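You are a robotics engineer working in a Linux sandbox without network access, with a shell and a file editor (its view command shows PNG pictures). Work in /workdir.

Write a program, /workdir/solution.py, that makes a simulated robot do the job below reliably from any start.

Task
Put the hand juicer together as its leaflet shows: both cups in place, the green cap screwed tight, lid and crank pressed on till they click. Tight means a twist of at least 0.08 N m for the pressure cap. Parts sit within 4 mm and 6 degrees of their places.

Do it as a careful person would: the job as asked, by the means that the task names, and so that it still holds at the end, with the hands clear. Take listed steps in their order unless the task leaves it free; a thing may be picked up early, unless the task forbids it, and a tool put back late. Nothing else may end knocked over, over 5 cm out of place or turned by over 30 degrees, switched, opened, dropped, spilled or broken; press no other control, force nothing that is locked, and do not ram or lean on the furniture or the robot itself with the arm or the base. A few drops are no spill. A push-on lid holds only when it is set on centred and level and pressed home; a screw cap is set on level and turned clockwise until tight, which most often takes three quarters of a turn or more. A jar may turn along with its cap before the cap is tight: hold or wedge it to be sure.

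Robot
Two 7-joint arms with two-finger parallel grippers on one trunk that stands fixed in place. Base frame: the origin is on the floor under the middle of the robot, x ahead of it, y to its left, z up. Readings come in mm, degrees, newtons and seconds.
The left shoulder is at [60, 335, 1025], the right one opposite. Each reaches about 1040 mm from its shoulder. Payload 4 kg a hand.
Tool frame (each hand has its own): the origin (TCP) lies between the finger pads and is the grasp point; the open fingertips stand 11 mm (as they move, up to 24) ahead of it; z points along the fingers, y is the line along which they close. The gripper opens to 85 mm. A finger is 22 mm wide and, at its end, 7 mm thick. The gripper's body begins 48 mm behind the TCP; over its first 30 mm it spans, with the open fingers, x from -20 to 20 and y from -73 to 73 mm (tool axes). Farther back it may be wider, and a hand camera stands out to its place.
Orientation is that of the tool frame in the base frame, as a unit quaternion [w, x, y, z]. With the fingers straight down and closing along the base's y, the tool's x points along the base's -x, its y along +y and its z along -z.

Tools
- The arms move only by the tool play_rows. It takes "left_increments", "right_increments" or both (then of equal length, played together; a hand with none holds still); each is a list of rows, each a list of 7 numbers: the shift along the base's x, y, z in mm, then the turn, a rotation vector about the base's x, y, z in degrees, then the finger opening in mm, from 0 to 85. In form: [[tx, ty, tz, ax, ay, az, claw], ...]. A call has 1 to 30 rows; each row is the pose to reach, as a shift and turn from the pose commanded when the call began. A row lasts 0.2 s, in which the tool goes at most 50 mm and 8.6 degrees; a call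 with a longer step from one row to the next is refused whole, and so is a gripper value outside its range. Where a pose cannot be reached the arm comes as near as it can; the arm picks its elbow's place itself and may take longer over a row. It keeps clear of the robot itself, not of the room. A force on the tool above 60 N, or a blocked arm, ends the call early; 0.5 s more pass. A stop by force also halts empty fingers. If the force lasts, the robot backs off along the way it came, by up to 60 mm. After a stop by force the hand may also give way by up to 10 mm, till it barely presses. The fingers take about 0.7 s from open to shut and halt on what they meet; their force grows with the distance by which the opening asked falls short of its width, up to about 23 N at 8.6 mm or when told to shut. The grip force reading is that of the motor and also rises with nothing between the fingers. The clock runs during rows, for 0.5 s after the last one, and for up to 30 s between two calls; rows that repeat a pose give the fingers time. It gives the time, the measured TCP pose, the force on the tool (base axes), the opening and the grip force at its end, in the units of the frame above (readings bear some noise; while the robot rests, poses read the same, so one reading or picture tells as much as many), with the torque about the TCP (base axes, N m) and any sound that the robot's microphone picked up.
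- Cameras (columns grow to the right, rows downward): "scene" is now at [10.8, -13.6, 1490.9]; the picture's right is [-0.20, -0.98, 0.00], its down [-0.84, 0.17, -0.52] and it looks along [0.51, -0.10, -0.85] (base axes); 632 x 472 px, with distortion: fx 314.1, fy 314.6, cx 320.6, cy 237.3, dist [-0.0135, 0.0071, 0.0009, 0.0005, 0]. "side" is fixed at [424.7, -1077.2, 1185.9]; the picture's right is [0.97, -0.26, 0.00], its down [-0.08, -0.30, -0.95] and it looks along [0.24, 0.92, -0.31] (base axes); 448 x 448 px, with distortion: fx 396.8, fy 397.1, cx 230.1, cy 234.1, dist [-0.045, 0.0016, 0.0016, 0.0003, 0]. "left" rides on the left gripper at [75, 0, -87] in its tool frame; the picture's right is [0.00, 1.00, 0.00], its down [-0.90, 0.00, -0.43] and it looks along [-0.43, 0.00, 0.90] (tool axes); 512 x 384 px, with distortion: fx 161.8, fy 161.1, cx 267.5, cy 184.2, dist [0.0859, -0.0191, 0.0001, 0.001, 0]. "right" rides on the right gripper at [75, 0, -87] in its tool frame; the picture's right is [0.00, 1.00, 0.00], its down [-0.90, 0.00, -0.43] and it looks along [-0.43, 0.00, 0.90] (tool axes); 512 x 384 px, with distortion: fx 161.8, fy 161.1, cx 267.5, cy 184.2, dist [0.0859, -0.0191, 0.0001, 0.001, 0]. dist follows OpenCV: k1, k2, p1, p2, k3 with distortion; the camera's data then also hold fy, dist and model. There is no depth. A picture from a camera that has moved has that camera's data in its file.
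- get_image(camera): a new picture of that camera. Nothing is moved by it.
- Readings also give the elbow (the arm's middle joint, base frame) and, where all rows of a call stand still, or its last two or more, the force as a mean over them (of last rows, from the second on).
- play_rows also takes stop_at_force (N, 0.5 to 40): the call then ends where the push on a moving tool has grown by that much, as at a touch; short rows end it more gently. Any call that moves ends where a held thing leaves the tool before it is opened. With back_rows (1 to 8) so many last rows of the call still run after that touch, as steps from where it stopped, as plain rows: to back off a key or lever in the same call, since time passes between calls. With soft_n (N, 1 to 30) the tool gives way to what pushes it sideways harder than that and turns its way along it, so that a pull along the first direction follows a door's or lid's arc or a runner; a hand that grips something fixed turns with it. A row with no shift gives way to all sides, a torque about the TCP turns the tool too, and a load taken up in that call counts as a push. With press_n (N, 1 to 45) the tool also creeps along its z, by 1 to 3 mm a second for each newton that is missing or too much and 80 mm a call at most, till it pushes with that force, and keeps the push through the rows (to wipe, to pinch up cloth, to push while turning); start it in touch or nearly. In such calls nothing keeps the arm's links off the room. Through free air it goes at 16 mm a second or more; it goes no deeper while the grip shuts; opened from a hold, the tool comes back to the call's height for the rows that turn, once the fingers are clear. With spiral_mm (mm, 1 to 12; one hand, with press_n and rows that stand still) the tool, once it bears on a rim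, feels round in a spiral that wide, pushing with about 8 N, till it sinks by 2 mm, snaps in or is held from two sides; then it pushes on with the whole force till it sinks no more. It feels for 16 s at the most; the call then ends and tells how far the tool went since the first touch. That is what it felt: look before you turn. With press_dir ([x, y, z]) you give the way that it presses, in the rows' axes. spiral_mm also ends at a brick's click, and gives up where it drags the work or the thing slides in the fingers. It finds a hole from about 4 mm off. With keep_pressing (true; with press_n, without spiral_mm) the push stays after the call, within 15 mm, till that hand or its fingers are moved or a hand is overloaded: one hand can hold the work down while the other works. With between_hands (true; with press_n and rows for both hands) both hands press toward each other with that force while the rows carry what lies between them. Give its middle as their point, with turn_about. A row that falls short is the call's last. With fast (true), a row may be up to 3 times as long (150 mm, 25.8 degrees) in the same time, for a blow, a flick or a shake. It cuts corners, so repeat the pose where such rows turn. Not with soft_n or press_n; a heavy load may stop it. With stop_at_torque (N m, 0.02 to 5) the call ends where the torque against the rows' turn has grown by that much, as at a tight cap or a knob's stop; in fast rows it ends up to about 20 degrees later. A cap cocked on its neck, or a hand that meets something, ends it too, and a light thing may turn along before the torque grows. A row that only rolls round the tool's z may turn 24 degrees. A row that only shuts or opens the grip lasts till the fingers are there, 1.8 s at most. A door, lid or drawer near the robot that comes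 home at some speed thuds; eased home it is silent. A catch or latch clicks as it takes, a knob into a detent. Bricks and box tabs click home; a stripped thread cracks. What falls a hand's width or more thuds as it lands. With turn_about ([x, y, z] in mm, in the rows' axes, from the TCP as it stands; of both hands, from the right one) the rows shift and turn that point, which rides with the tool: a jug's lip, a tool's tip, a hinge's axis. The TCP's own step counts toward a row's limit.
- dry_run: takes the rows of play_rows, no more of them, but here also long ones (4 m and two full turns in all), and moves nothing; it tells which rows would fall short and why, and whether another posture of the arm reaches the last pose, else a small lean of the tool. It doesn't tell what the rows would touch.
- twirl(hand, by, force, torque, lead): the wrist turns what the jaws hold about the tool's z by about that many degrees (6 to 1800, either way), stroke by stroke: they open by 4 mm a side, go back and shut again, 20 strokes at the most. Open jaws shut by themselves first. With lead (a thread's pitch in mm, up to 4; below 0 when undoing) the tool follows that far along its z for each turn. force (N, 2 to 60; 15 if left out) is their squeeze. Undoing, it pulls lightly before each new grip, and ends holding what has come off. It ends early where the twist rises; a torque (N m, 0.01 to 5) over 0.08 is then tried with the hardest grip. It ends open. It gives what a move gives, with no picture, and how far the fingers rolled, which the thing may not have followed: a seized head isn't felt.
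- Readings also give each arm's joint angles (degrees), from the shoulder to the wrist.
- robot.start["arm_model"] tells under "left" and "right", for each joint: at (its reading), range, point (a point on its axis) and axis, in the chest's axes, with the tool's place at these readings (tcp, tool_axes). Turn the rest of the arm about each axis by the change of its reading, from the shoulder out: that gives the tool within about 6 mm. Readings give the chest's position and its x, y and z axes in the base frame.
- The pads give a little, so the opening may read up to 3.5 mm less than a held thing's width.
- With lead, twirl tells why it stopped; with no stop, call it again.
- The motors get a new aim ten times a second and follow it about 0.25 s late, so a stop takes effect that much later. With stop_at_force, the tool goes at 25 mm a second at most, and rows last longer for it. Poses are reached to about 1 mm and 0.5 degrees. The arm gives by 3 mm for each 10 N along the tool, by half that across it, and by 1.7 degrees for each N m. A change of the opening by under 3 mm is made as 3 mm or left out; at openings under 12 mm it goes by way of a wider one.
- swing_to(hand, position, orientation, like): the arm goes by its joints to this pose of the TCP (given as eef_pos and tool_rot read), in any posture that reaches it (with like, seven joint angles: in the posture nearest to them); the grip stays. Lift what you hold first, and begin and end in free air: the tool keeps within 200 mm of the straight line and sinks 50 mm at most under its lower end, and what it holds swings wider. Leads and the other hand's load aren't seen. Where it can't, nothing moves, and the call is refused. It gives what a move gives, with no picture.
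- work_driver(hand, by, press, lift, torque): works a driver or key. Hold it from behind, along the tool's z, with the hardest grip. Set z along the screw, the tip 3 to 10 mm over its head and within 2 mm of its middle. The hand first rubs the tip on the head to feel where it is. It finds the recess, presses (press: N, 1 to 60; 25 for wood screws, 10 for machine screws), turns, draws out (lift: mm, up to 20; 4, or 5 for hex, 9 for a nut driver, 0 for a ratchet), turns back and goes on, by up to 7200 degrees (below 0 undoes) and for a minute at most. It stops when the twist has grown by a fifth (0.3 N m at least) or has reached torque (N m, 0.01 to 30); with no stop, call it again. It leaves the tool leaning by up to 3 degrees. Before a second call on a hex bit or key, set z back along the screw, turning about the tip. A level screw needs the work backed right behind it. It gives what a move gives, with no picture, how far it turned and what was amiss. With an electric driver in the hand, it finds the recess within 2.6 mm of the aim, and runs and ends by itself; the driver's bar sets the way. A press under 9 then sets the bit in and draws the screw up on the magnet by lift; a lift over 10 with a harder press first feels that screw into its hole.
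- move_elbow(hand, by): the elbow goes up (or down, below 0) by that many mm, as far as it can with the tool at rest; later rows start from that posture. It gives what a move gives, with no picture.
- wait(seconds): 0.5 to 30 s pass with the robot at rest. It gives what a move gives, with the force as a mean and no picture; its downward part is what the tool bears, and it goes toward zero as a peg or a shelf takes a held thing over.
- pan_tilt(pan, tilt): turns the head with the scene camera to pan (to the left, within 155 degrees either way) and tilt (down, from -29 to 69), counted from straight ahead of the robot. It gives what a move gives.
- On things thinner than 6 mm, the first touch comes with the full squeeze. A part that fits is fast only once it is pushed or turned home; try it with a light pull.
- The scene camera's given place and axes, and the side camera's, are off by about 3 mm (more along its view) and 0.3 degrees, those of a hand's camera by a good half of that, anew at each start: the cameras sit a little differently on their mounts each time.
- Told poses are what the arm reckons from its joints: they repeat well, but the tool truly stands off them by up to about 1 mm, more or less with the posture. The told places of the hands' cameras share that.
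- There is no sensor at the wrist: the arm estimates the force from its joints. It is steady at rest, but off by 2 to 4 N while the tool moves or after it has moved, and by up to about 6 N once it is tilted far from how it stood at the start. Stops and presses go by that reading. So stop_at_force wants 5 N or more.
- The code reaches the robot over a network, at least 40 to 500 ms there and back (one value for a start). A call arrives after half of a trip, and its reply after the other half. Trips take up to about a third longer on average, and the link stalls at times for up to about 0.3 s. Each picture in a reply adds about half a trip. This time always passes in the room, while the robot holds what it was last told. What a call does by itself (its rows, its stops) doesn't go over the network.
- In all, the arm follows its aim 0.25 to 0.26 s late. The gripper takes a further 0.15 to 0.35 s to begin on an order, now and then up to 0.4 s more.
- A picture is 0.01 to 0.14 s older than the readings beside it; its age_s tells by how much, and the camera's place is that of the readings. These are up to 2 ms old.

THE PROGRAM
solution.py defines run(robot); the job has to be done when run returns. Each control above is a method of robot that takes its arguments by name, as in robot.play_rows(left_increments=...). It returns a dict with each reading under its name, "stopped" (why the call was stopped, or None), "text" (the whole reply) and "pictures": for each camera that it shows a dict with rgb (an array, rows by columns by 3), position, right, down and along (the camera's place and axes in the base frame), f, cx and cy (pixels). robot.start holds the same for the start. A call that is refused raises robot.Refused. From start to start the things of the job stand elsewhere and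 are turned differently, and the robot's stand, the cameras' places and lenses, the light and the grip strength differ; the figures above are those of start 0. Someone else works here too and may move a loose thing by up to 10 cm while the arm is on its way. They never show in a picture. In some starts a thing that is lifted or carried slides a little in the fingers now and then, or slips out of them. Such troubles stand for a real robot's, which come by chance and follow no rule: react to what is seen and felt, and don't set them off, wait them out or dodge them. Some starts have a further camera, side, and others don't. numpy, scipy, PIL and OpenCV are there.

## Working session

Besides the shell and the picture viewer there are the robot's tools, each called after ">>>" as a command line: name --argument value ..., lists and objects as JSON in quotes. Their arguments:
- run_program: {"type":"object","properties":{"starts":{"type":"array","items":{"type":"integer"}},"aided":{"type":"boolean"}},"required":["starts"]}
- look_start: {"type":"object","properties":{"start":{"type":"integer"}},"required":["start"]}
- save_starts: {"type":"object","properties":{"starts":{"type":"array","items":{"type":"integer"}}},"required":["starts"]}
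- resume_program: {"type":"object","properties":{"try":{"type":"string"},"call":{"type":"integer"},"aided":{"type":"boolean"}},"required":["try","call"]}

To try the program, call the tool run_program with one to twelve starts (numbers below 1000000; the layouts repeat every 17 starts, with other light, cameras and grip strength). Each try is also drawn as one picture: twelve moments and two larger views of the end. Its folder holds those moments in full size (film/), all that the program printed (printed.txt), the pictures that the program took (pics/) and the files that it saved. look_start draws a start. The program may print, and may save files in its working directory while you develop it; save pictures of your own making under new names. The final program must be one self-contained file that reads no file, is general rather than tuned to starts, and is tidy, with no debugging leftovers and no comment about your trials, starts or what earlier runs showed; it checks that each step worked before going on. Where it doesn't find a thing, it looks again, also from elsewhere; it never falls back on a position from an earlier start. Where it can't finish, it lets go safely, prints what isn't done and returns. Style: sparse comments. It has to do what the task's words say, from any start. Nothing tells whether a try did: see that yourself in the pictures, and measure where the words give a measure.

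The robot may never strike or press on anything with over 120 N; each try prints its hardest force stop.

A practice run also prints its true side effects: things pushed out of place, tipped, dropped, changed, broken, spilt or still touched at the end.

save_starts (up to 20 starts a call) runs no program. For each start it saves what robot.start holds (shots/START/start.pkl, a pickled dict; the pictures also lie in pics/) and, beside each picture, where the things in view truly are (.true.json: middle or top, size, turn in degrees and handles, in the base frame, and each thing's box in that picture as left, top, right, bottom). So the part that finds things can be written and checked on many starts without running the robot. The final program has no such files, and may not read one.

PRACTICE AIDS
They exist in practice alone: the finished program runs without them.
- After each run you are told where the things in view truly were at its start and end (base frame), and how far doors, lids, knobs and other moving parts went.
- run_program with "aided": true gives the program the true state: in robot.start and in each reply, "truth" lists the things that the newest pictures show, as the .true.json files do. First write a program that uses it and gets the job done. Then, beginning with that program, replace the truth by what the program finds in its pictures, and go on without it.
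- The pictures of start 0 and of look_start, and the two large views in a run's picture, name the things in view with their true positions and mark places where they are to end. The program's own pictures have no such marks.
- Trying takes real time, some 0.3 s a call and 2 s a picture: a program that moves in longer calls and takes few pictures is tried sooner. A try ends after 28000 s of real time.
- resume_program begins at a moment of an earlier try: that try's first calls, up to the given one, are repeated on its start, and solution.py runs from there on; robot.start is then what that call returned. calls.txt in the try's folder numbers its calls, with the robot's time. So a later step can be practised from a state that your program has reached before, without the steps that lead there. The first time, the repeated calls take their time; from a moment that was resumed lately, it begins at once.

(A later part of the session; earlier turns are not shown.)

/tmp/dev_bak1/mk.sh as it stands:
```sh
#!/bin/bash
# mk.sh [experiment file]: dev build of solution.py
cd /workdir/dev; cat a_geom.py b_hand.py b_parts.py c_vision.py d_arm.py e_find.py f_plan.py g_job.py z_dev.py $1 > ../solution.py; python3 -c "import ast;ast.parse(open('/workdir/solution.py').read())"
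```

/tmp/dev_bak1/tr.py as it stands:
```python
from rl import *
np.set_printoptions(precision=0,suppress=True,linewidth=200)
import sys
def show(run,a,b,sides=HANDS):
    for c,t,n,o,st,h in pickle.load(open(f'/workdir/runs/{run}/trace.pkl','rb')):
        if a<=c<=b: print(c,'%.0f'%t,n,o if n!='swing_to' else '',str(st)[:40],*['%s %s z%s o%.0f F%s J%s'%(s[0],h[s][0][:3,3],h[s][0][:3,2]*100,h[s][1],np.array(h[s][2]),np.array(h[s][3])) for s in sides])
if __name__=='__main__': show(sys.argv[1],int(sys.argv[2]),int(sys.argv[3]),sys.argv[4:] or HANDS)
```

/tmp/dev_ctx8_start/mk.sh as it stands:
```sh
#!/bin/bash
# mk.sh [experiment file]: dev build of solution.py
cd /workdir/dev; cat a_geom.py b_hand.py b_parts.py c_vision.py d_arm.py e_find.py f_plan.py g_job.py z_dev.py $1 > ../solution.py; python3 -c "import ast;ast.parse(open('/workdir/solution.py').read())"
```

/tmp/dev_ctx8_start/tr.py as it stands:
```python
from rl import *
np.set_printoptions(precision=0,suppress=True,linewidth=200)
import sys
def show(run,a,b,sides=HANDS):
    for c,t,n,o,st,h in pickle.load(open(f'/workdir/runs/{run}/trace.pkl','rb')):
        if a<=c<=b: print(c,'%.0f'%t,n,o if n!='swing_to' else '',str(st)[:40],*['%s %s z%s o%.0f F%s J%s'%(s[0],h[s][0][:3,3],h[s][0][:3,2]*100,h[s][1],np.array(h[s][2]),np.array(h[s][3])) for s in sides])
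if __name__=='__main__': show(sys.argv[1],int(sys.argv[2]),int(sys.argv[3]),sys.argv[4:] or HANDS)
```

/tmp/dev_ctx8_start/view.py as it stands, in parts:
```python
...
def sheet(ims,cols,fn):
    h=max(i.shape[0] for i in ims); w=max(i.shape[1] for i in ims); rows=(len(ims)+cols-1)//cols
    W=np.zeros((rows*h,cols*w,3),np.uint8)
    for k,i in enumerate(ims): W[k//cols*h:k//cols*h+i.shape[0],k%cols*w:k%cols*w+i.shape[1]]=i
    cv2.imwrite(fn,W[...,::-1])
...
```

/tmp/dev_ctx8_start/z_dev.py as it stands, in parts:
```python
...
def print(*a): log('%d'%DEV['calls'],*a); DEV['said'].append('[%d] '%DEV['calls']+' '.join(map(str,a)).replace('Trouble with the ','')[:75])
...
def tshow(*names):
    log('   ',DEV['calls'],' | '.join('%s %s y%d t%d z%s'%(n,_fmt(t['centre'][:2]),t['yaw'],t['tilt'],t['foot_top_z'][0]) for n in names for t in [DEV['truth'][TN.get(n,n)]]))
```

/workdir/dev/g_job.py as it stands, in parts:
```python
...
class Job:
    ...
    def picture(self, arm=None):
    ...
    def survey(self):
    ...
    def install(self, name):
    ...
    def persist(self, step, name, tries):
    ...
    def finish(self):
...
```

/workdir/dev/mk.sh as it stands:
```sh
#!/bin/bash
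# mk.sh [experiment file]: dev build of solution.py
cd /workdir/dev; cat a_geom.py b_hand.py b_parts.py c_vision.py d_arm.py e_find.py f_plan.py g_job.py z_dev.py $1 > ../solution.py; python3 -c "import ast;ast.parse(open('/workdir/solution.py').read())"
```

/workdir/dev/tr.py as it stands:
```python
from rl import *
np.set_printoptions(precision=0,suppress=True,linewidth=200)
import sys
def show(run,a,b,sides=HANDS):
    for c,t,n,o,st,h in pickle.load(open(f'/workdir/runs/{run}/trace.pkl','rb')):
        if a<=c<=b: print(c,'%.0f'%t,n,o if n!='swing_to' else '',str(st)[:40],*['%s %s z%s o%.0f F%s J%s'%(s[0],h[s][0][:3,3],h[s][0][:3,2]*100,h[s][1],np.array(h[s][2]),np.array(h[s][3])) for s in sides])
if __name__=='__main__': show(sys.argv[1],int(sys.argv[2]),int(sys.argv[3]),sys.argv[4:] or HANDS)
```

View /workdir/pics/s.png

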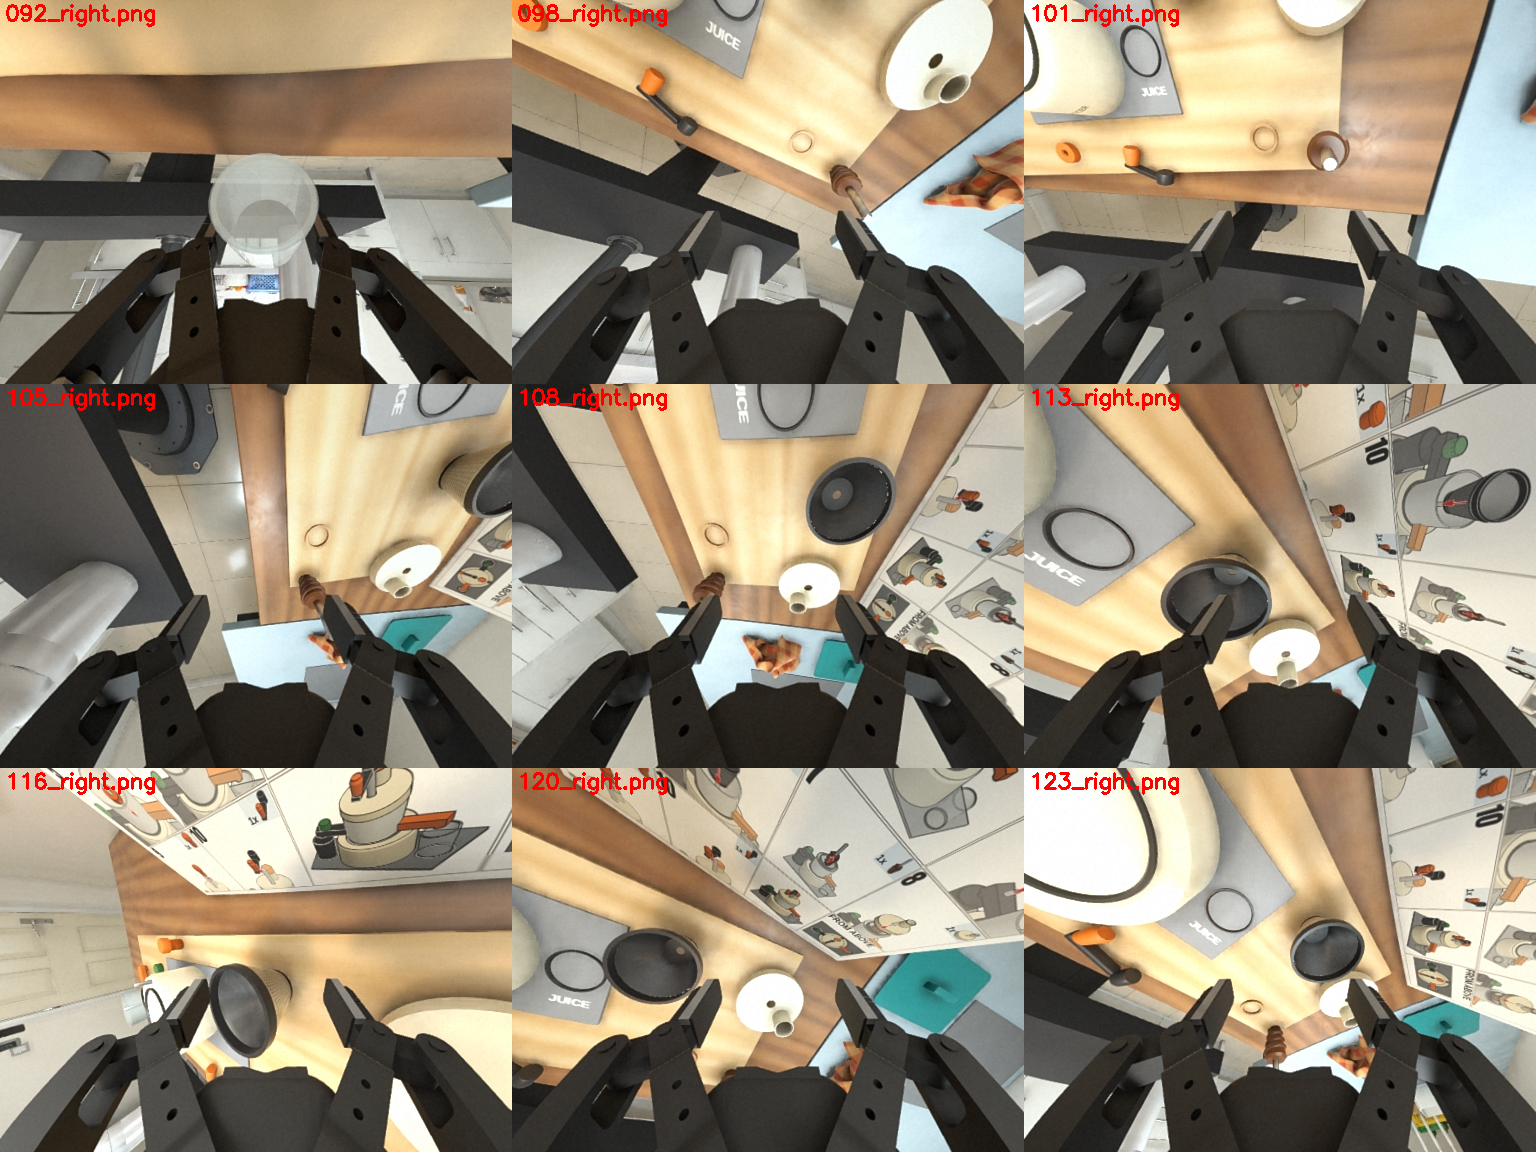

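```bash
cd /workdir/dev; cat > x11.py <<'EOF'

def experiment(robot):
    job=Job(robot); job.survey()
    job.persist(job.install,"pulp cup",4)
    for k in range(4):
        try:
            if job.install("juice cup"): break
        except Trouble as t:
            print(k,t)
            if 'slipped' in str(t):
                for i in range(5):
                    job.picture(); tshow('juice cup')
                return
    job.finish()
EOF
./mk.sh x11.py; python3 -c "print([8+17*k for k in range(30,42)])"
```

```text
[518, 535, 552, 569, 586, 603, 620, 637, 654, 671, 688, 705]
```

>>> run_program --starts '[195,518,535,552,569,586,603,620]' --aided true

```text
start 195: the program ran to its end; ended at 261 s after 158 calls; force stops 0; side effects: none; picture: runs/040_start195/film.png
truly, at the start (base frame, mm): juicer stand middle [572.0, 29.0, 804.0], turned -86.0 degrees; juice cup middle [342.0, -253.0, 767.0], turned -86.0 degrees; juicer bowl middle [465.0, 365.0, 792.0], turned 16.0 degrees; seal ring middle [425.0, 130.0, 756.0], turned -86.0 degrees; auger middle [447.0, -370.0, 823.0], turned 123.0 degrees; strainer middle [660.0, -186.0, 788.0], turned -86.0 degrees; pulp cup middle [420.0, 220.0, 784.0], turned -86.0 degrees; pusher middle [693.0, 92.0, 773.0], turned 169.0 degrees; juicer lid middle [642.0, -353.0, 779.0], turned 151.0 degrees; crank middle [408.0, -50.0, 764.0], turned 127.0 degrees; pressure cap middle [607.0, 241.0, 761.0], turned -10.0 degrees; juicer board middle [552.0, 28.0, 748.0], turned -86.0 degrees
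truly, at the end (base frame, mm): juicer stand middle [572.0, 29.0, 804.0], turned -86.0 degrees; juice cup middle [579.0, -90.0, 790.0], turned 54.0 degrees; juicer bowl middle [465.0, 365.0, 792.0], turned 16.0 degrees; seal ring middle [425.0, 130.0, 756.0], turned -86.0 degrees; auger middle [447.0, -370.0, 823.0], turned 123.0 degrees; strainer middle [660.0, -186.0, 788.0], turned -86.0 degrees; pulp cup middle [564.0, 147.0, 790.0], turned -11.0 degrees; pusher middle [693.0, 92.0, 773.0], turned 169.0 degrees; juicer lid middle [642.0, -353.0, 779.0], turned 151.0 degrees; crank middle [408.0, -50.0, 764.0], turned 127.0 degrees; pressure cap middle [607.0, 241.0, 761.0], turned -10.0 degrees; kitchen cloth middle [587.0, -661.0, 763.0], its own corners [[556.0, -757.0, 746.0], [629.0, -729.0, 741.0], [599.0, -581.0, 741.0], [480.0, -632.0, 741.0]], 24% lying open
done 2;

start 518: the program ran to its end; ended at 235 s after 117 calls; force stops 0; side effects: none; picture: runs/040_start518/film.png
truly, at the start (base frame, mm): juicer stand middle [572.0, 29.0, 804.0], turned -86.0 degrees; juice cup middle [342.0, -253.0, 767.0], turned -86.0 degrees; juicer bowl middle [465.0, 365.0, 792.0], turned 16.0 degrees; seal ring middle [425.0, 130.0, 756.0], turned -86.0 degrees; auger middle [447.0, -369.0, 823.0], turned 123.0 degrees; strainer middle [660.0, -186.0, 788.0], turned -86.0 degrees; pulp cup middle [420.0, 220.0, 784.0], turned -86.0 degrees; pusher middle [693.0, 93.0, 773.0], turned 169.0 degrees; juicer lid middle [642.0, -352.0, 779.0], turned 151.0 degrees; crank middle [409.0, -50.0, 764.0], turned 127.0 degrees; pressure cap middle [607.0, 242.0, 761.0], turned -10.0 degrees; juicer board middle [552.0, 28.0, 748.0], turned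 -86.0 degrees
truly, at the end (base frame, mm): juicer stand middle [572.0, 29.0, 804.0], turned -86.0 degrees; juice cup middle [579.0, -88.0, 790.0], turned 64.0 degrees; juicer bowl middle [465.0, 365.0, 792.0], turned 16.0 degrees; seal ring middle [425.0, 130.0, 756.0], turned -86.0 degrees; auger middle [447.0, -369.0, 823.0], turned 123.0 degrees; strainer middle [660.0, -186.0, 788.0], turned -86.0 degrees; pulp cup middle [564.0, 146.0, 790.0], turned -7.0 degrees; pusher middle [693.0, 93.0, 773.0], turned 169.0 degrees; juicer lid middle [642.0, -352.0, 779.0], turned 151.0 degrees; crank middle [408.0, -50.0, 764.0], turned 127.0 degrees; pressure cap middle [607.0, 242.0, 761.0], turned -10.0 degrees; kitchen cloth middle [588.0, -661.0, 763.0], its own corners [[556.0, -757.0, 746.0], [629.0, -729.0, 741.0], [599.0, -580.0, 741.0], [480.0, -632.0, 741.0]], 24% lying open
done 2;

start 535: the program ran to its end; ended at 274 s after 120 calls; force stops 0; side effects: none; picture: runs/040_start535/film.png
truly, at the start (base frame, mm): juicer stand middle [572.0, 29.0, 804.0], turned -86.0 degrees; juice cup middle [342.0, -253.0, 767.0], turned -86.0 degrees; juicer bowl middle [465.0, 365.0, 792.0], turned 16.0 degrees; seal ring middle [425.0, 130.0, 756.0], turned -86.0 degrees; auger middle [447.0, -370.0, 823.0], turned 123.0 degrees; strainer middle [660.0, -186.0, 788.0], turned -86.0 degrees; pulp cup middle [420.0, 220.0, 784.0], turned -86.0 degrees; pusher middle [693.0, 92.0, 773.0], turned 169.0 degrees; juicer lid middle [642.0, -353.0, 779.0], turned 151.0 degrees; crank middle [408.0, -50.0, 764.0], turned 127.0 degrees; pressure cap middle [607.0, 241.0, 761.0], turned -10.0 degrees; juicer board middle [552.0, 28.0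, 748.0], turned -86.0 degrees
truly, at the end (base frame, mm): juicer stand middle [572.0, 29.0, 804.0], turned -86.0 degrees; juice cup middle [579.0, -90.0, 790.0], turned 43.0 degrees; juicer bowl middle [465.0, 365.0, 792.0], turned 16.0 degrees; seal ring middle [425.0, 130.0, 756.0], turned -86.0 degrees; auger middle [447.0, -370.0, 823.0], turned 123.0 degrees; strainer middle [660.0, -186.0, 788.0], turned -86.0 degrees; pulp cup middle [564.0, 147.0, 790.0], turned -8.0 degrees; pusher middle [693.0, 92.0, 773.0], turned 169.0 degrees; juicer lid middle [642.0, -353.0, 779.0], turned 151.0 degrees; crank middle [408.0, -50.0, 764.0], turned 127.0 degrees; pressure cap middle [607.0, 241.0, 761.0], turned -10.0 degrees; kitchen cloth middle [587.0, -661.0, 763.0], its own corners [[556.0, -757.0, 746.0], [629.0, -729.0, 741.0], [599.0, -581.0, 741.0], [480.0, -632.0, 741.0]], 24% lying open
done 2;

start 552: the program ran to its end; ended at 236 s after 120 calls; force stops 0; side effects: none; picture: runs/040_start552/film.png
truly, at the start (base frame, mm): juicer stand middle [572.0, 29.0, 804.0], turned -86.0 degrees; juice cup middle [342.0, -253.0, 767.0], turned -86.0 degrees; juicer bowl middle [465.0, 365.0, 792.0], turned 16.0 degrees; seal ring middle [425.0, 130.0, 756.0], turned -86.0 degrees; auger middle [447.0, -369.0, 823.0], turned 123.0 degrees; strainer middle [660.0, -186.0, 788.0], turned -86.0 degrees; pulp cup middle [420.0, 220.0, 784.0], turned -86.0 degrees; pusher middle [693.0, 93.0, 773.0], turned 169.0 degrees; juicer lid middle [642.0, -352.0, 779.0], turned 151.0 degrees; crank middle [409.0, -50.0, 764.0], turned 127.0 degrees; pressure cap middle [607.0, 242.0, 761.0], turned -10.0 degrees; juicer board middle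 [552.0, 28.0, 748.0], turned -86.0 degrees
truly, at the end (base frame, mm): juicer stand middle [572.0, 29.0, 804.0], turned -86.0 degrees; juice cup middle [580.0, -89.0, 790.0], turned 78.0 degrees; juicer bowl middle [465.0, 365.0, 792.0], turned 16.0 degrees; seal ring middle [425.0, 130.0, 756.0], turned -86.0 degrees; auger middle [447.0, -369.0, 823.0], turned 123.0 degrees; strainer middle [660.0, -186.0, 788.0], turned -86.0 degrees; pulp cup middle [564.0, 147.0, 790.0], turned -9.0 degrees; pusher middle [693.0, 93.0, 773.0], turned 169.0 degrees; juicer lid middle [642.0, -352.0, 779.0], turned 151.0 degrees; crank middle [408.0, -50.0, 764.0], turned 127.0 degrees; pressure cap middle [607.0, 242.0, 761.0], turned -10.0 degrees; kitchen cloth middle [588.0, -661.0, 763.0], its own corners [[556.0, -757.0, 746.0], [629.0, -729.0, 741.0], [599.0, -580.0, 741.0], [480.0, -632.0, 741.0]], 24% lying open
done 2;

start 569: the program ran to its end; ended at 225 s after 117 calls; force stops 0; side effects: none; picture: runs/040_start569/film.png
truly, at the start (base frame, mm): juicer stand middle [572.0, 29.0, 804.0], turned -86.0 degrees; juice cup middle [342.0, -253.0, 767.0], turned -86.0 degrees; juicer bowl middle [465.0, 365.0, 792.0], turned 16.0 degrees; seal ring middle [425.0, 130.0, 756.0], turned -86.0 degrees; auger middle [447.0, -369.0, 823.0], turned 123.0 degrees; strainer middle [660.0, -186.0, 788.0], turned -86.0 degrees; pulp cup middle [420.0, 220.0, 784.0], turned -86.0 degrees; pusher middle [693.0, 93.0, 773.0], turned 169.0 degrees; juicer lid middle [642.0, -352.0, 779.0], turned 151.0 degrees; crank middle [409.0, -50.0, 764.0], turned 127.0 degrees; pressure cap middle [607.0, 242.0, 761.0], turned -10.0 degrees; juicer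 board middle [552.0, 28.0, 748.0], turned -86.0 degrees; juicer leaflet middle [874.0, -237.0, 873.0], turned -94.0 degrees
truly, at the end (base frame, mm): juicer stand middle [572.0, 29.0, 804.0], turned -86.0 degrees; juice cup middle [578.0, -87.0, 790.0], turned 65.0 degrees; juicer bowl middle [465.0, 365.0, 792.0], turned 16.0 degrees; seal ring middle [425.0, 130.0, 756.0], turned -86.0 degrees; auger middle [447.0, -369.0, 823.0], turned 123.0 degrees; strainer middle [660.0, -186.0, 788.0], turned -86.0 degrees; pulp cup middle [566.0, 146.0, 790.0], turned -11.0 degrees; pusher middle [693.0, 93.0, 773.0], turned 169.0 degrees; juicer lid middle [642.0, -352.0, 779.0], turned 151.0 degrees; crank middle [408.0, -50.0, 764.0], turned 127.0 degrees; pressure cap middle [607.0, 242.0, 761.0], turned -10.0 degrees; kitchen cloth middle [588.0, -661.0, 763.0], its own corners [[556.0, -757.0, 746.0], [629.0, -729.0, 741.0], [599.0, -580.0, 741.0], [480.0, -632.0, 741.0]], 24% lying open
done 2;

start 586: the program ran to its end; ended at 254 s after 121 calls; force stops 0; side effects: none; picture: runs/040_start586/film.png
truly, at the start (base frame, mm): juicer stand middle [572.0, 29.0, 804.0], turned -86.0 degrees; juice cup middle [342.0, -253.0, 767.0], turned -86.0 degrees; juicer bowl middle [465.0, 365.0, 792.0], turned 16.0 degrees; seal ring middle [425.0, 130.0, 756.0], turned -86.0 degrees; auger middle [447.0, -370.0, 823.0], turned 123.0 degrees; strainer middle [660.0, -186.0, 788.0], turned -86.0 degrees; pulp cup middle [420.0, 220.0, 784.0], turned -86.0 degrees; pusher middle [693.0, 92.0, 773.0], turned 169.0 degrees; juicer lid middle [642.0, -353.0, 779.0], turned 151.0 degrees; crank middle [408.0, -50.0, 764.0], turned 127.0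 degrees; pressure cap middle [607.0, 241.0, 761.0], turned -10.0 degrees; juicer board middle [552.0, 28.0, 748.0], turned -86.0 degrees
truly, at the end (base frame, mm): juicer stand middle [572.0, 29.0, 804.0], turned -86.0 degrees; juice cup middle [577.0, -89.0, 790.0], turned 63.0 degrees; juicer bowl middle [465.0, 365.0, 792.0], turned 16.0 degrees; seal ring middle [425.0, 130.0, 756.0], turned -86.0 degrees; auger middle [447.0, -370.0, 823.0], turned 123.0 degrees; strainer middle [660.0, -186.0, 788.0], turned -86.0 degrees; pulp cup middle [565.0, 146.0, 790.0], turned -9.0 degrees; pusher middle [693.0, 92.0, 773.0], turned 169.0 degrees; juicer lid middle [642.0, -353.0, 779.0], turned 151.0 degrees; crank middle [408.0, -50.0, 764.0], turned 127.0 degrees; pressure cap middle [607.0, 241.0, 761.0], turned -10.0 degrees; kitchen cloth middle [587.0, -661.0, 763.0], its own corners [[556.0, -757.0, 746.0], [629.0, -729.0, 741.0], [599.0, -581.0, 741.0], [480.0, -632.0, 741.0]], 24% lying open
done 2;

start 603: the program ran to its end; ended at 273 s after 120 calls; force stops 0; side effects: none; picture: runs/040_start603/film.png
truly, at the start (base frame, mm): juicer stand middle [572.0, 29.0, 804.0], turned -86.0 degrees; juice cup middle [342.0, -253.0, 767.0], turned -86.0 degrees; juicer bowl middle [465.0, 365.0, 792.0], turned 16.0 degrees; seal ring middle [425.0, 130.0, 756.0], turned -86.0 degrees; auger middle [447.0, -369.0, 823.0], turned 123.0 degrees; strainer middle [660.0, -186.0, 788.0], turned -86.0 degrees; pulp cup middle [420.0, 220.0, 784.0], turned -86.0 degrees; pusher middle [693.0, 93.0, 773.0], turned 169.0 degrees; juicer lid middle [642.0, -352.0, 779.0], turned 151.0 degrees; crank middle [409.0, -50.0, 764.0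], turned 127.0 degrees; pressure cap middle [607.0, 242.0, 761.0], turned -10.0 degrees; juicer board middle [552.0, 28.0, 748.0], turned -86.0 degrees
truly, at the end (base frame, mm): juicer stand middle [572.0, 29.0, 804.0], turned -86.0 degrees; juice cup middle [578.0, -89.0, 790.0], turned 41.0 degrees; juicer bowl middle [465.0, 365.0, 792.0], turned 16.0 degrees; seal ring middle [425.0, 130.0, 756.0], turned -86.0 degrees; auger middle [447.0, -369.0, 823.0], turned 123.0 degrees; strainer middle [660.0, -186.0, 788.0], turned -86.0 degrees; pulp cup middle [564.0, 148.0, 790.0], turned -8.0 degrees; pusher middle [693.0, 93.0, 773.0], turned 169.0 degrees; juicer lid middle [642.0, -352.0, 779.0], turned 151.0 degrees; crank middle [408.0, -50.0, 764.0], turned 127.0 degrees; pressure cap middle [607.0, 242.0, 761.0], turned -10.0 degrees; kitchen cloth middle [588.0, -661.0, 763.0], its own corners [[556.0, -757.0, 746.0], [629.0, -729.0, 741.0], [599.0, -580.0, 741.0], [480.0, -632.0, 741.0]], 24% lying open
done 2;

start 620: the program ran to its end; ended at 260 s after 153 calls; force stops 0; side effects: none; picture: runs/040_start620/film.png
truly, at the start (base frame, mm): juicer stand middle [572.0, 29.0, 804.0], turned -86.0 degrees; juice cup middle [342.0, -253.0, 767.0], turned -86.0 degrees; juicer bowl middle [465.0, 365.0, 792.0], turned 16.0 degrees; seal ring middle [425.0, 130.0, 756.0], turned -86.0 degrees; auger middle [447.0, -369.0, 823.0], turned 123.0 degrees; strainer middle [660.0, -186.0, 788.0], turned -86.0 degrees; pulp cup middle [420.0, 220.0, 784.0], turned -86.0 degrees; pusher middle [693.0, 93.0, 773.0], turned 169.0 degrees; juicer lid middle [642.0, -352.0, 779.0], turned 151.0 degrees; crank middle [409.0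, -50.0, 764.0], turned 127.0 degrees; pressure cap middle [607.0, 242.0, 761.0], turned -10.0 degrees; juicer board middle [552.0, 28.0, 748.0], turned -86.0 degrees
truly, at the end (base frame, mm): juicer stand middle [572.0, 29.0, 804.0], turned -86.0 degrees; juice cup middle [580.0, -89.0, 790.0], turned 61.0 degrees; juicer bowl middle [465.0, 365.0, 792.0], turned 16.0 degrees; seal ring middle [425.0, 130.0, 756.0], turned -86.0 degrees; auger middle [447.0, -369.0, 823.0], turned 123.0 degrees; strainer middle [660.0, -186.0, 788.0], turned -86.0 degrees; pulp cup middle [565.0, 147.0, 790.0], turned -9.0 degrees; pusher middle [693.0, 93.0, 773.0], turned 169.0 degrees; juicer lid middle [642.0, -352.0, 779.0], turned 151.0 degrees; crank middle [408.0, -50.0, 764.0], turned 127.0 degrees; pressure cap middle [607.0, 242.0, 761.0], turned -10.0 degrees; kitchen cloth middle [588.0, -661.0, 763.0], its own corners [[556.0, -757.0, 746.0], [629.0, -729.0, 741.0], [599.0, -580.0, 741.0], [480.0, -632.0, 741.0]], 24% lying open
done 2;
```

```bash
cd /workdir; for d in runs/040_*; do echo == $d; grep -E "(plan|gripped|in hand|set down) juice cup" $d/notes.txt | head -5 | cut -c1-150 | sed 's/juice cup//; s/support=\[[^]]*\]//; s/cost.*goal/goal/' ; done; cd dev; python3 tr.py 040_start518 66 80 right
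```

```text
== runs/040_start195
70 129s plan : arm=right kind=[0 -125 0] goal=[547.5 -192.0 777.1] err[-0.6 0.2 -1.2] tilt 88:88
78 145s gripped : width=57.20 expected=56.50 err[-0.7 -0.0 -0.9] tilt 87:88
80 147s in hand :  moved=[0.62 -0.33 -0.56 -0.49 1.4 -0.72] err[-1.5 -0.3 -0.8] tilt 87:88
84 152s in hand :  moved=[0.13 -0.06 -0.16 -0.03 0.14 -0.03] err[-0.1 0.3 0.4] tilt 87:86
86 155s set down : left=1.35 err[-0.2 0.9 -0.3] tilt 87:87
== runs/040_start518
64 139s plan : arm=right kind=[0 -125 0] goal=[547.6 -191.6 777.1] err[0.6 -0.4 -1.1] tilt 88:88
72 157s gripped : width=57.20 expected=56.50 err[0.5 -0.5 -0.9] tilt 87:88
74 159s in hand :  moved=[-0.20 -0.29 0.71 0.14 0.88 0.16] err[0.2 -0.8 -0.1] tilt 87:88
78 164s in hand :  moved=[-0.17 -0.04 -0.16 0.17 0.02 0.26] err[-0.3 -0.0 -1.0] tilt 87:87
80 168s set down : left=0.88 err[-0.2 -0.1 -0.9] tilt 87:86
== runs/040_start535
64 155s plan : arm=right kind=[0 -125 0] goal=[526.1 -173.1 777.1] err[-0.6 -0.1 -0.7] tilt 89:88
72 175s gripped : width=57.10 expected=56.50 err[-0.6 -0.2 -0.5] tilt 89:88
74 177s in hand :  moved=[-0.57 -0.37 0.05 0.19 -2.5 0.28] err[-0.9 -0.1 0.3] tilt 89:88
78 185s in hand :  moved=[0.09 0.18 1.0 -0.46 0.66 -0.70] err[-0.2 -1.4 -0.6] tilt 87:88
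80 190s set down : left=0.66 err[-0.6 -1.6 -1.1] tilt 87:88
== runs/040_start552
64 135s plan : arm=right kind=[0 -125 0] goal=[526.3 -173.0 777.1] err[-0.8 -0.4 -0.8] tilt 87:88
72 152s gripped : width=57.20 expected=56.50 err[-0.8 -0.3 -0.6] tilt 87:88
74 154s in hand :  moved=[-0.35 0.04 0.32 0.04 -1.3 0.06] err[-0.4 -0.4 0.1] tilt 87:88
78 159s in hand :  moved=[-0.16 -0.48 1.6 -0.12 0.18 -0.18] err[0.0 -1.0 -0.3] tilt 87:89
80 163s set down : left=0.42 err[-0.0 -2.3 -1.8] tilt 87:88
== runs/040_start569
64 133s plan : arm=right kind=[0 -125 0] goal=[547.1 -192.3 777.1] err[-0.6 0.2 -0.3] tilt 87:88
72 151s gripped : width=57.20 expected=56.50 err[-0.7 0.1 -0.2] tilt 87:88
74 153s in hand :  moved=[-0.55 -0.02 -0.19 -0.34 0.98 -0.49] err[-0.8 0.0 -0.3] tilt 87:87
78 158s in hand :  moved=[0.22 -0.11 -0.17 -0.03 0.01 -0.05] err[-0.7 -0.0 -0.3] tilt 87:86
80 162s set down : left=0.86 err[-0.8 -0.4 -0.8] tilt 87:87
== runs/040_start586
63 141s plan : arm=right kind=[0 -125 0] goal=[546.9 -192.6 777.1] err[-0.7 -0.6 -0.1] tilt 88:88
71 160s gripped : width=57.20 expected=56.50 err[-0.8 -0.4 -0.1] tilt 88:88
73 162s in hand :  moved=[0.15 -0.02 0.23 -0.08 0.55 -0.13] err[-0.5 0.4 -0.2] tilt 88:88
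77 168s in hand :  moved=[-0.03 -0.10 -0.70 -0.14 0.24 -0.20] err[-0.4 -1.4 0.0] tilt 87:86
79 173s set down : left=1.19 err[0.3 -1.1 0.3] tilt 87:87
== runs/040_start603
64 156s plan : arm=right kind=[0 -125 0] goal=[547.6 -191.4 777.1] err[-0.3 -0.3 0.0] tilt 88:88
72 176s gripped : width=57.10 expected=56.50 err[-0.3 -0.4 0.1] tilt 88:88
74 178s in hand :  moved=[0.89 0.05 0.07 -0.35 0.49 -0.46] err[-0.5 -1.1 0.5] tilt 88:87
78 184s in hand :  moved=[-0.41 0.04 0.02 0.08 0.12 0.10] err[1.1 0.1 0.5] tilt 87:86
80 189s set down : left=1.58 err[1.0 -0.6 -0.2] tilt 87:86
== runs/040_start620
64 127s plan : arm=right kind=[0 -125 0] goal=[547.4 -191.9 777.1] err[-0.8 0.1 -0.1] tilt 88:88
72 144s gripped : width=57.10 expected=56.50 err[-0.8 -0.0 -0.0] tilt 89:88
74 146s in hand :  moved=[-0.18 0.31 0.48 -0.07 -0.52 -0.11] err[-0.4 0.5 0.6] tilt 89:88
78 151s in hand :  moved=[0.78 -0.35 -0.59 -0.28 0.61 -0.37] err[-0.0 -1.5 -0.2] tilt 87:87
80 154s set down : left=0.48 err[-0.2 0.2 -0.3] tilt 87:87
66 146 play_rows {} None r [ 298. -279.  884.] z[-41.  38. -83.] o85 F[ 1.  0. -1.] J[-30.  30. -26. 118.  -9.  62. -68.]
67 149 play_rows {} None r [ 360. -253.  884.] z[-60.  -2. -80.] o79 F[-1.  1. -0.] J[-15.  47. -42.  94.  15.  85. -30.]
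68 150 play_rows {} None r [ 358. -253.  808.] z[-61.  -1. -79.] o79 F[0. 0. 0.] J[-13.  55. -38.  96.  18.  76. -31.]
70 152 play_rows {} None r [ 356. -253.  805.] z[-61.  -2. -79.] o79 F[1. 0. 1.] J[-13.  55. -37.  96.  19.  75. -31.]
71 155 play_rows {'stop_at_force': 7} None r [ 331. -253.  773.] z[-61.  -2. -79.] o79 F[ 1. -0.  1.] J[-13.  57. -37. 102.  21.  68. -33.]
72 157 play_rows {} None r [ 331. -253.  774.] z[-61.  -1. -79.] o57 F[ 2. -0.  1.] J[-13.  57. -37. 102.  21.  68. -33.]
73 159 play_rows {} None r [ 332. -254.  798.] z[-61.  -1. -79.] o57 F[ 1. -0. -0.] J[-14.  54. -38. 101.  19.  71. -32.]
76 163 play_rows {} None r [ 546. -233.  823.] z[ 22. -63. -75.] o57 F[ 0.  1. -1.] J[ 13.  56. -37.  92.  69.  82.   6.]
77 164 play_rows {} None r [ 545. -234.  811.] z[ 21. -62. -75.] o57 F[1. 1. 0.] J[ 13.  57. -37.  92.  69.  81.   5.]
79 166 play_rows {} None r [ 546. -234.  797.] z[ 22. -62. -75.] o57 F[-0.  1. -1.] J[ 14.  58. -36.  93.  70.  80.   3.]
80 168 play_rows {'stop_at_force': 7} None r [ 546. -233.  786.] z[ 22. -63. -75.] o57 F[-1.  2.  2.] J[ 14.  59. -35.  92.  71.  80.   2.]
```

```bash
cd /workdir; cat runs/039_start197/printed.txt; ls runs/039_start197; head -3 runs/039_start197/calls.txt; cd dev; cat > t.py <<'EOF'
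from view import sheet
import glob,cv2,json
fs=sorted(glob.glob('../runs/039_start197/pics/*.png'))
print(len(fs),[f.split('/')[-1][:-4] for f in fs[40:75]])
ims=[]
for f in fs[46:66]:
    im=cv2.imread(f)[...,::-1].copy(); im=cv2.resize(im,(384,288),interpolation=cv2.INTER_AREA); cv2.putText(im,f.split('/')[-1],(5,20),0,0.6,(255,0,0),2); ims.append(im)
sheet(ims,5,'/workdir/pics/s.png')
EOF
python3 t.py
```

```text
Trouble with the cap: the fingers missed it.
Trouble with the crank: it slipped out of the fingers.
calls.txt
film
film.png
pics
printed.txt
solution.py
1 5.4 s play_rows
2 6.7 s pan_tilt
3 6.8 s get_image
137 ['148_right', '158_left', '162_left', '167_left', '178_left', '181_left', '185_left', '189_left', '194_left', '200_left', '208_left', '209_right', '214_left', '215_right', '307_right', '310_right', '314_left', '317_left', '323_right', '328_right', '336_right', '337_left', '343_right', '344_left', '353_right', '356_right', '360_right', '365_right', '371_right', '372_left', '379_right', '380_left', '387_right', '390_right', '396_right']
```

View /workdir/pics/s.png

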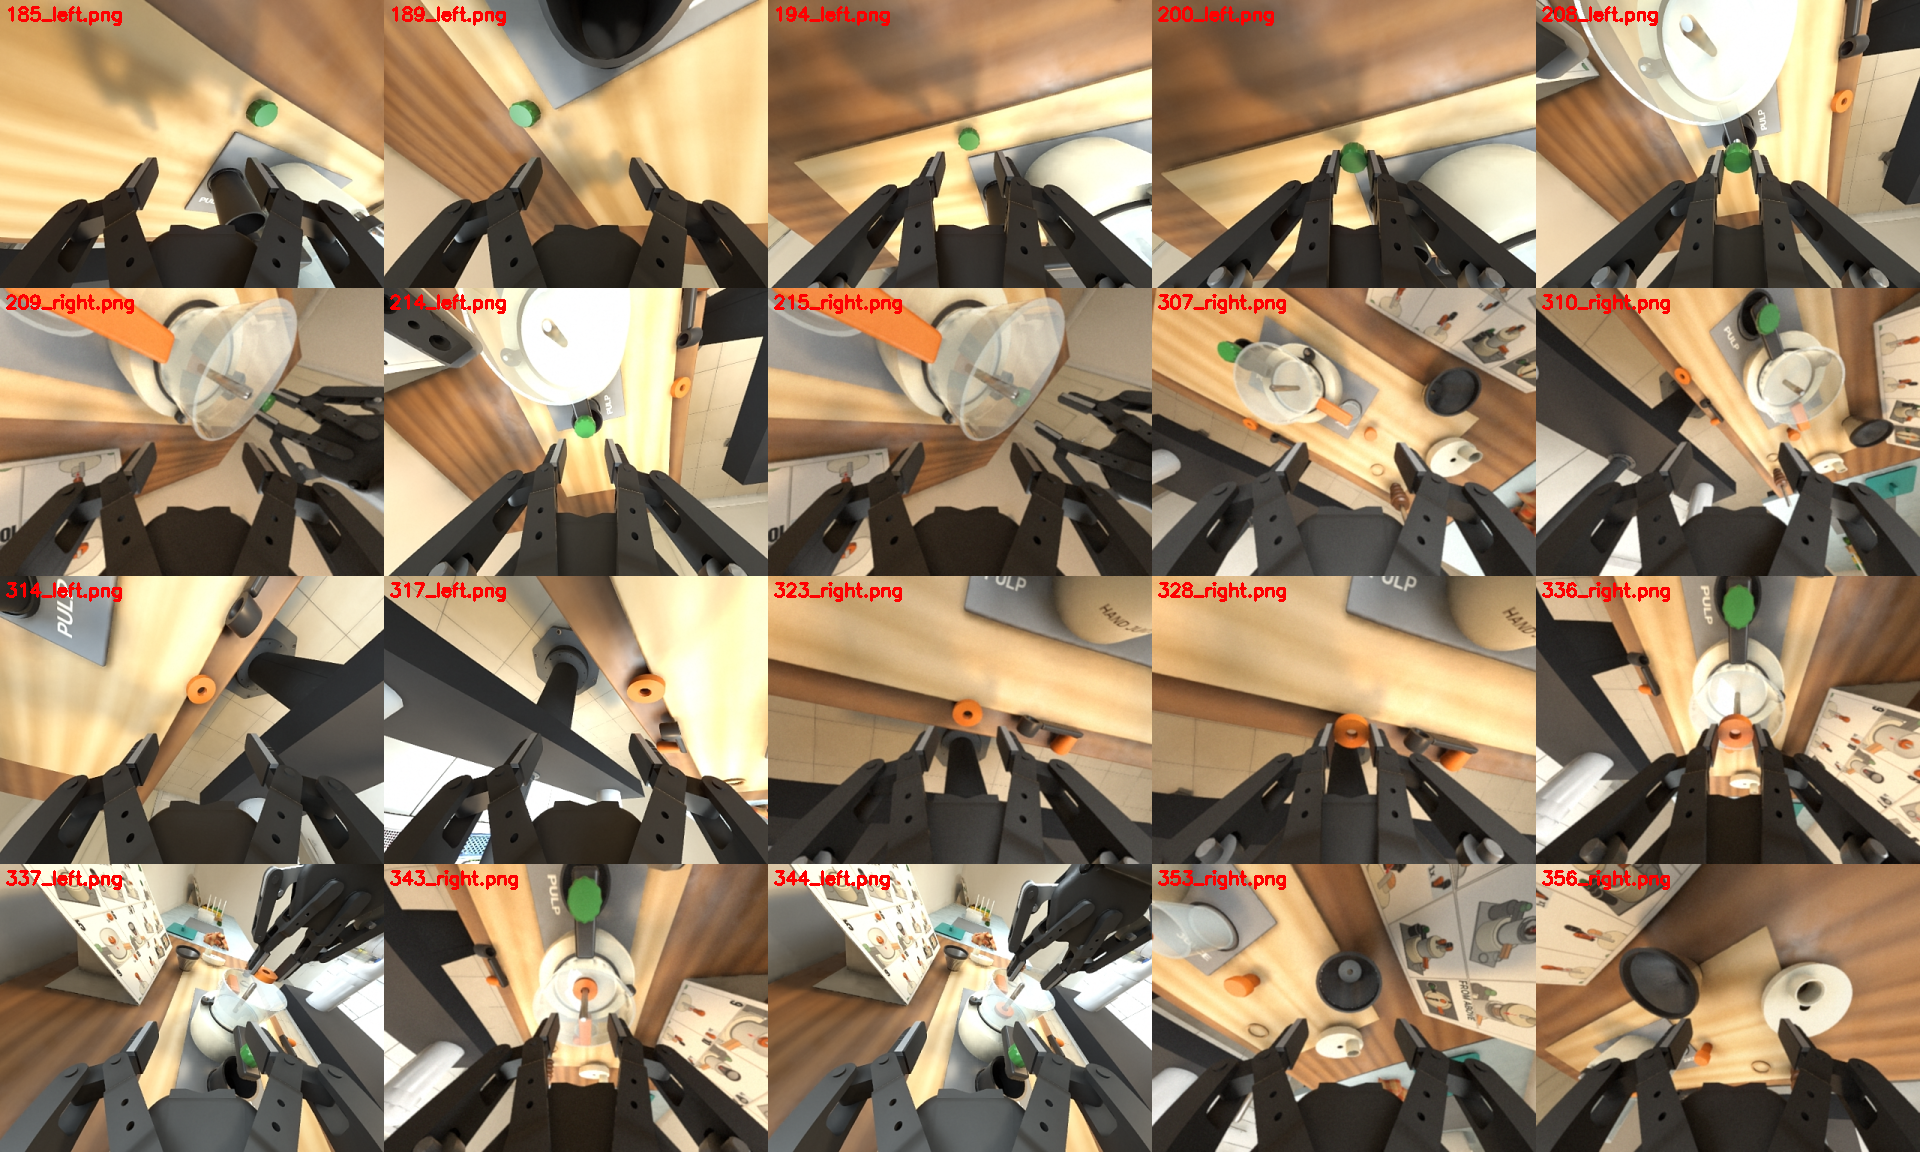

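```bash
cd /workdir/dev; cat > t.py <<'EOF'
from view import sheet
import glob,cv2,json
fs=sorted(glob.glob('../runs/039_start197/pics/*.png'))
ims=[]
for f in fs[41:47]:
    im=cv2.imread(f)[...,::-1].copy(); cv2.putText(im,f.split('/')[-1],(5,20),0,0.6,(255,0,0),2); ims.append(im)
sheet(ims,3,'/workdir/pics/s.png')
EOF
python3 t.py
```

```text
(no output)
```

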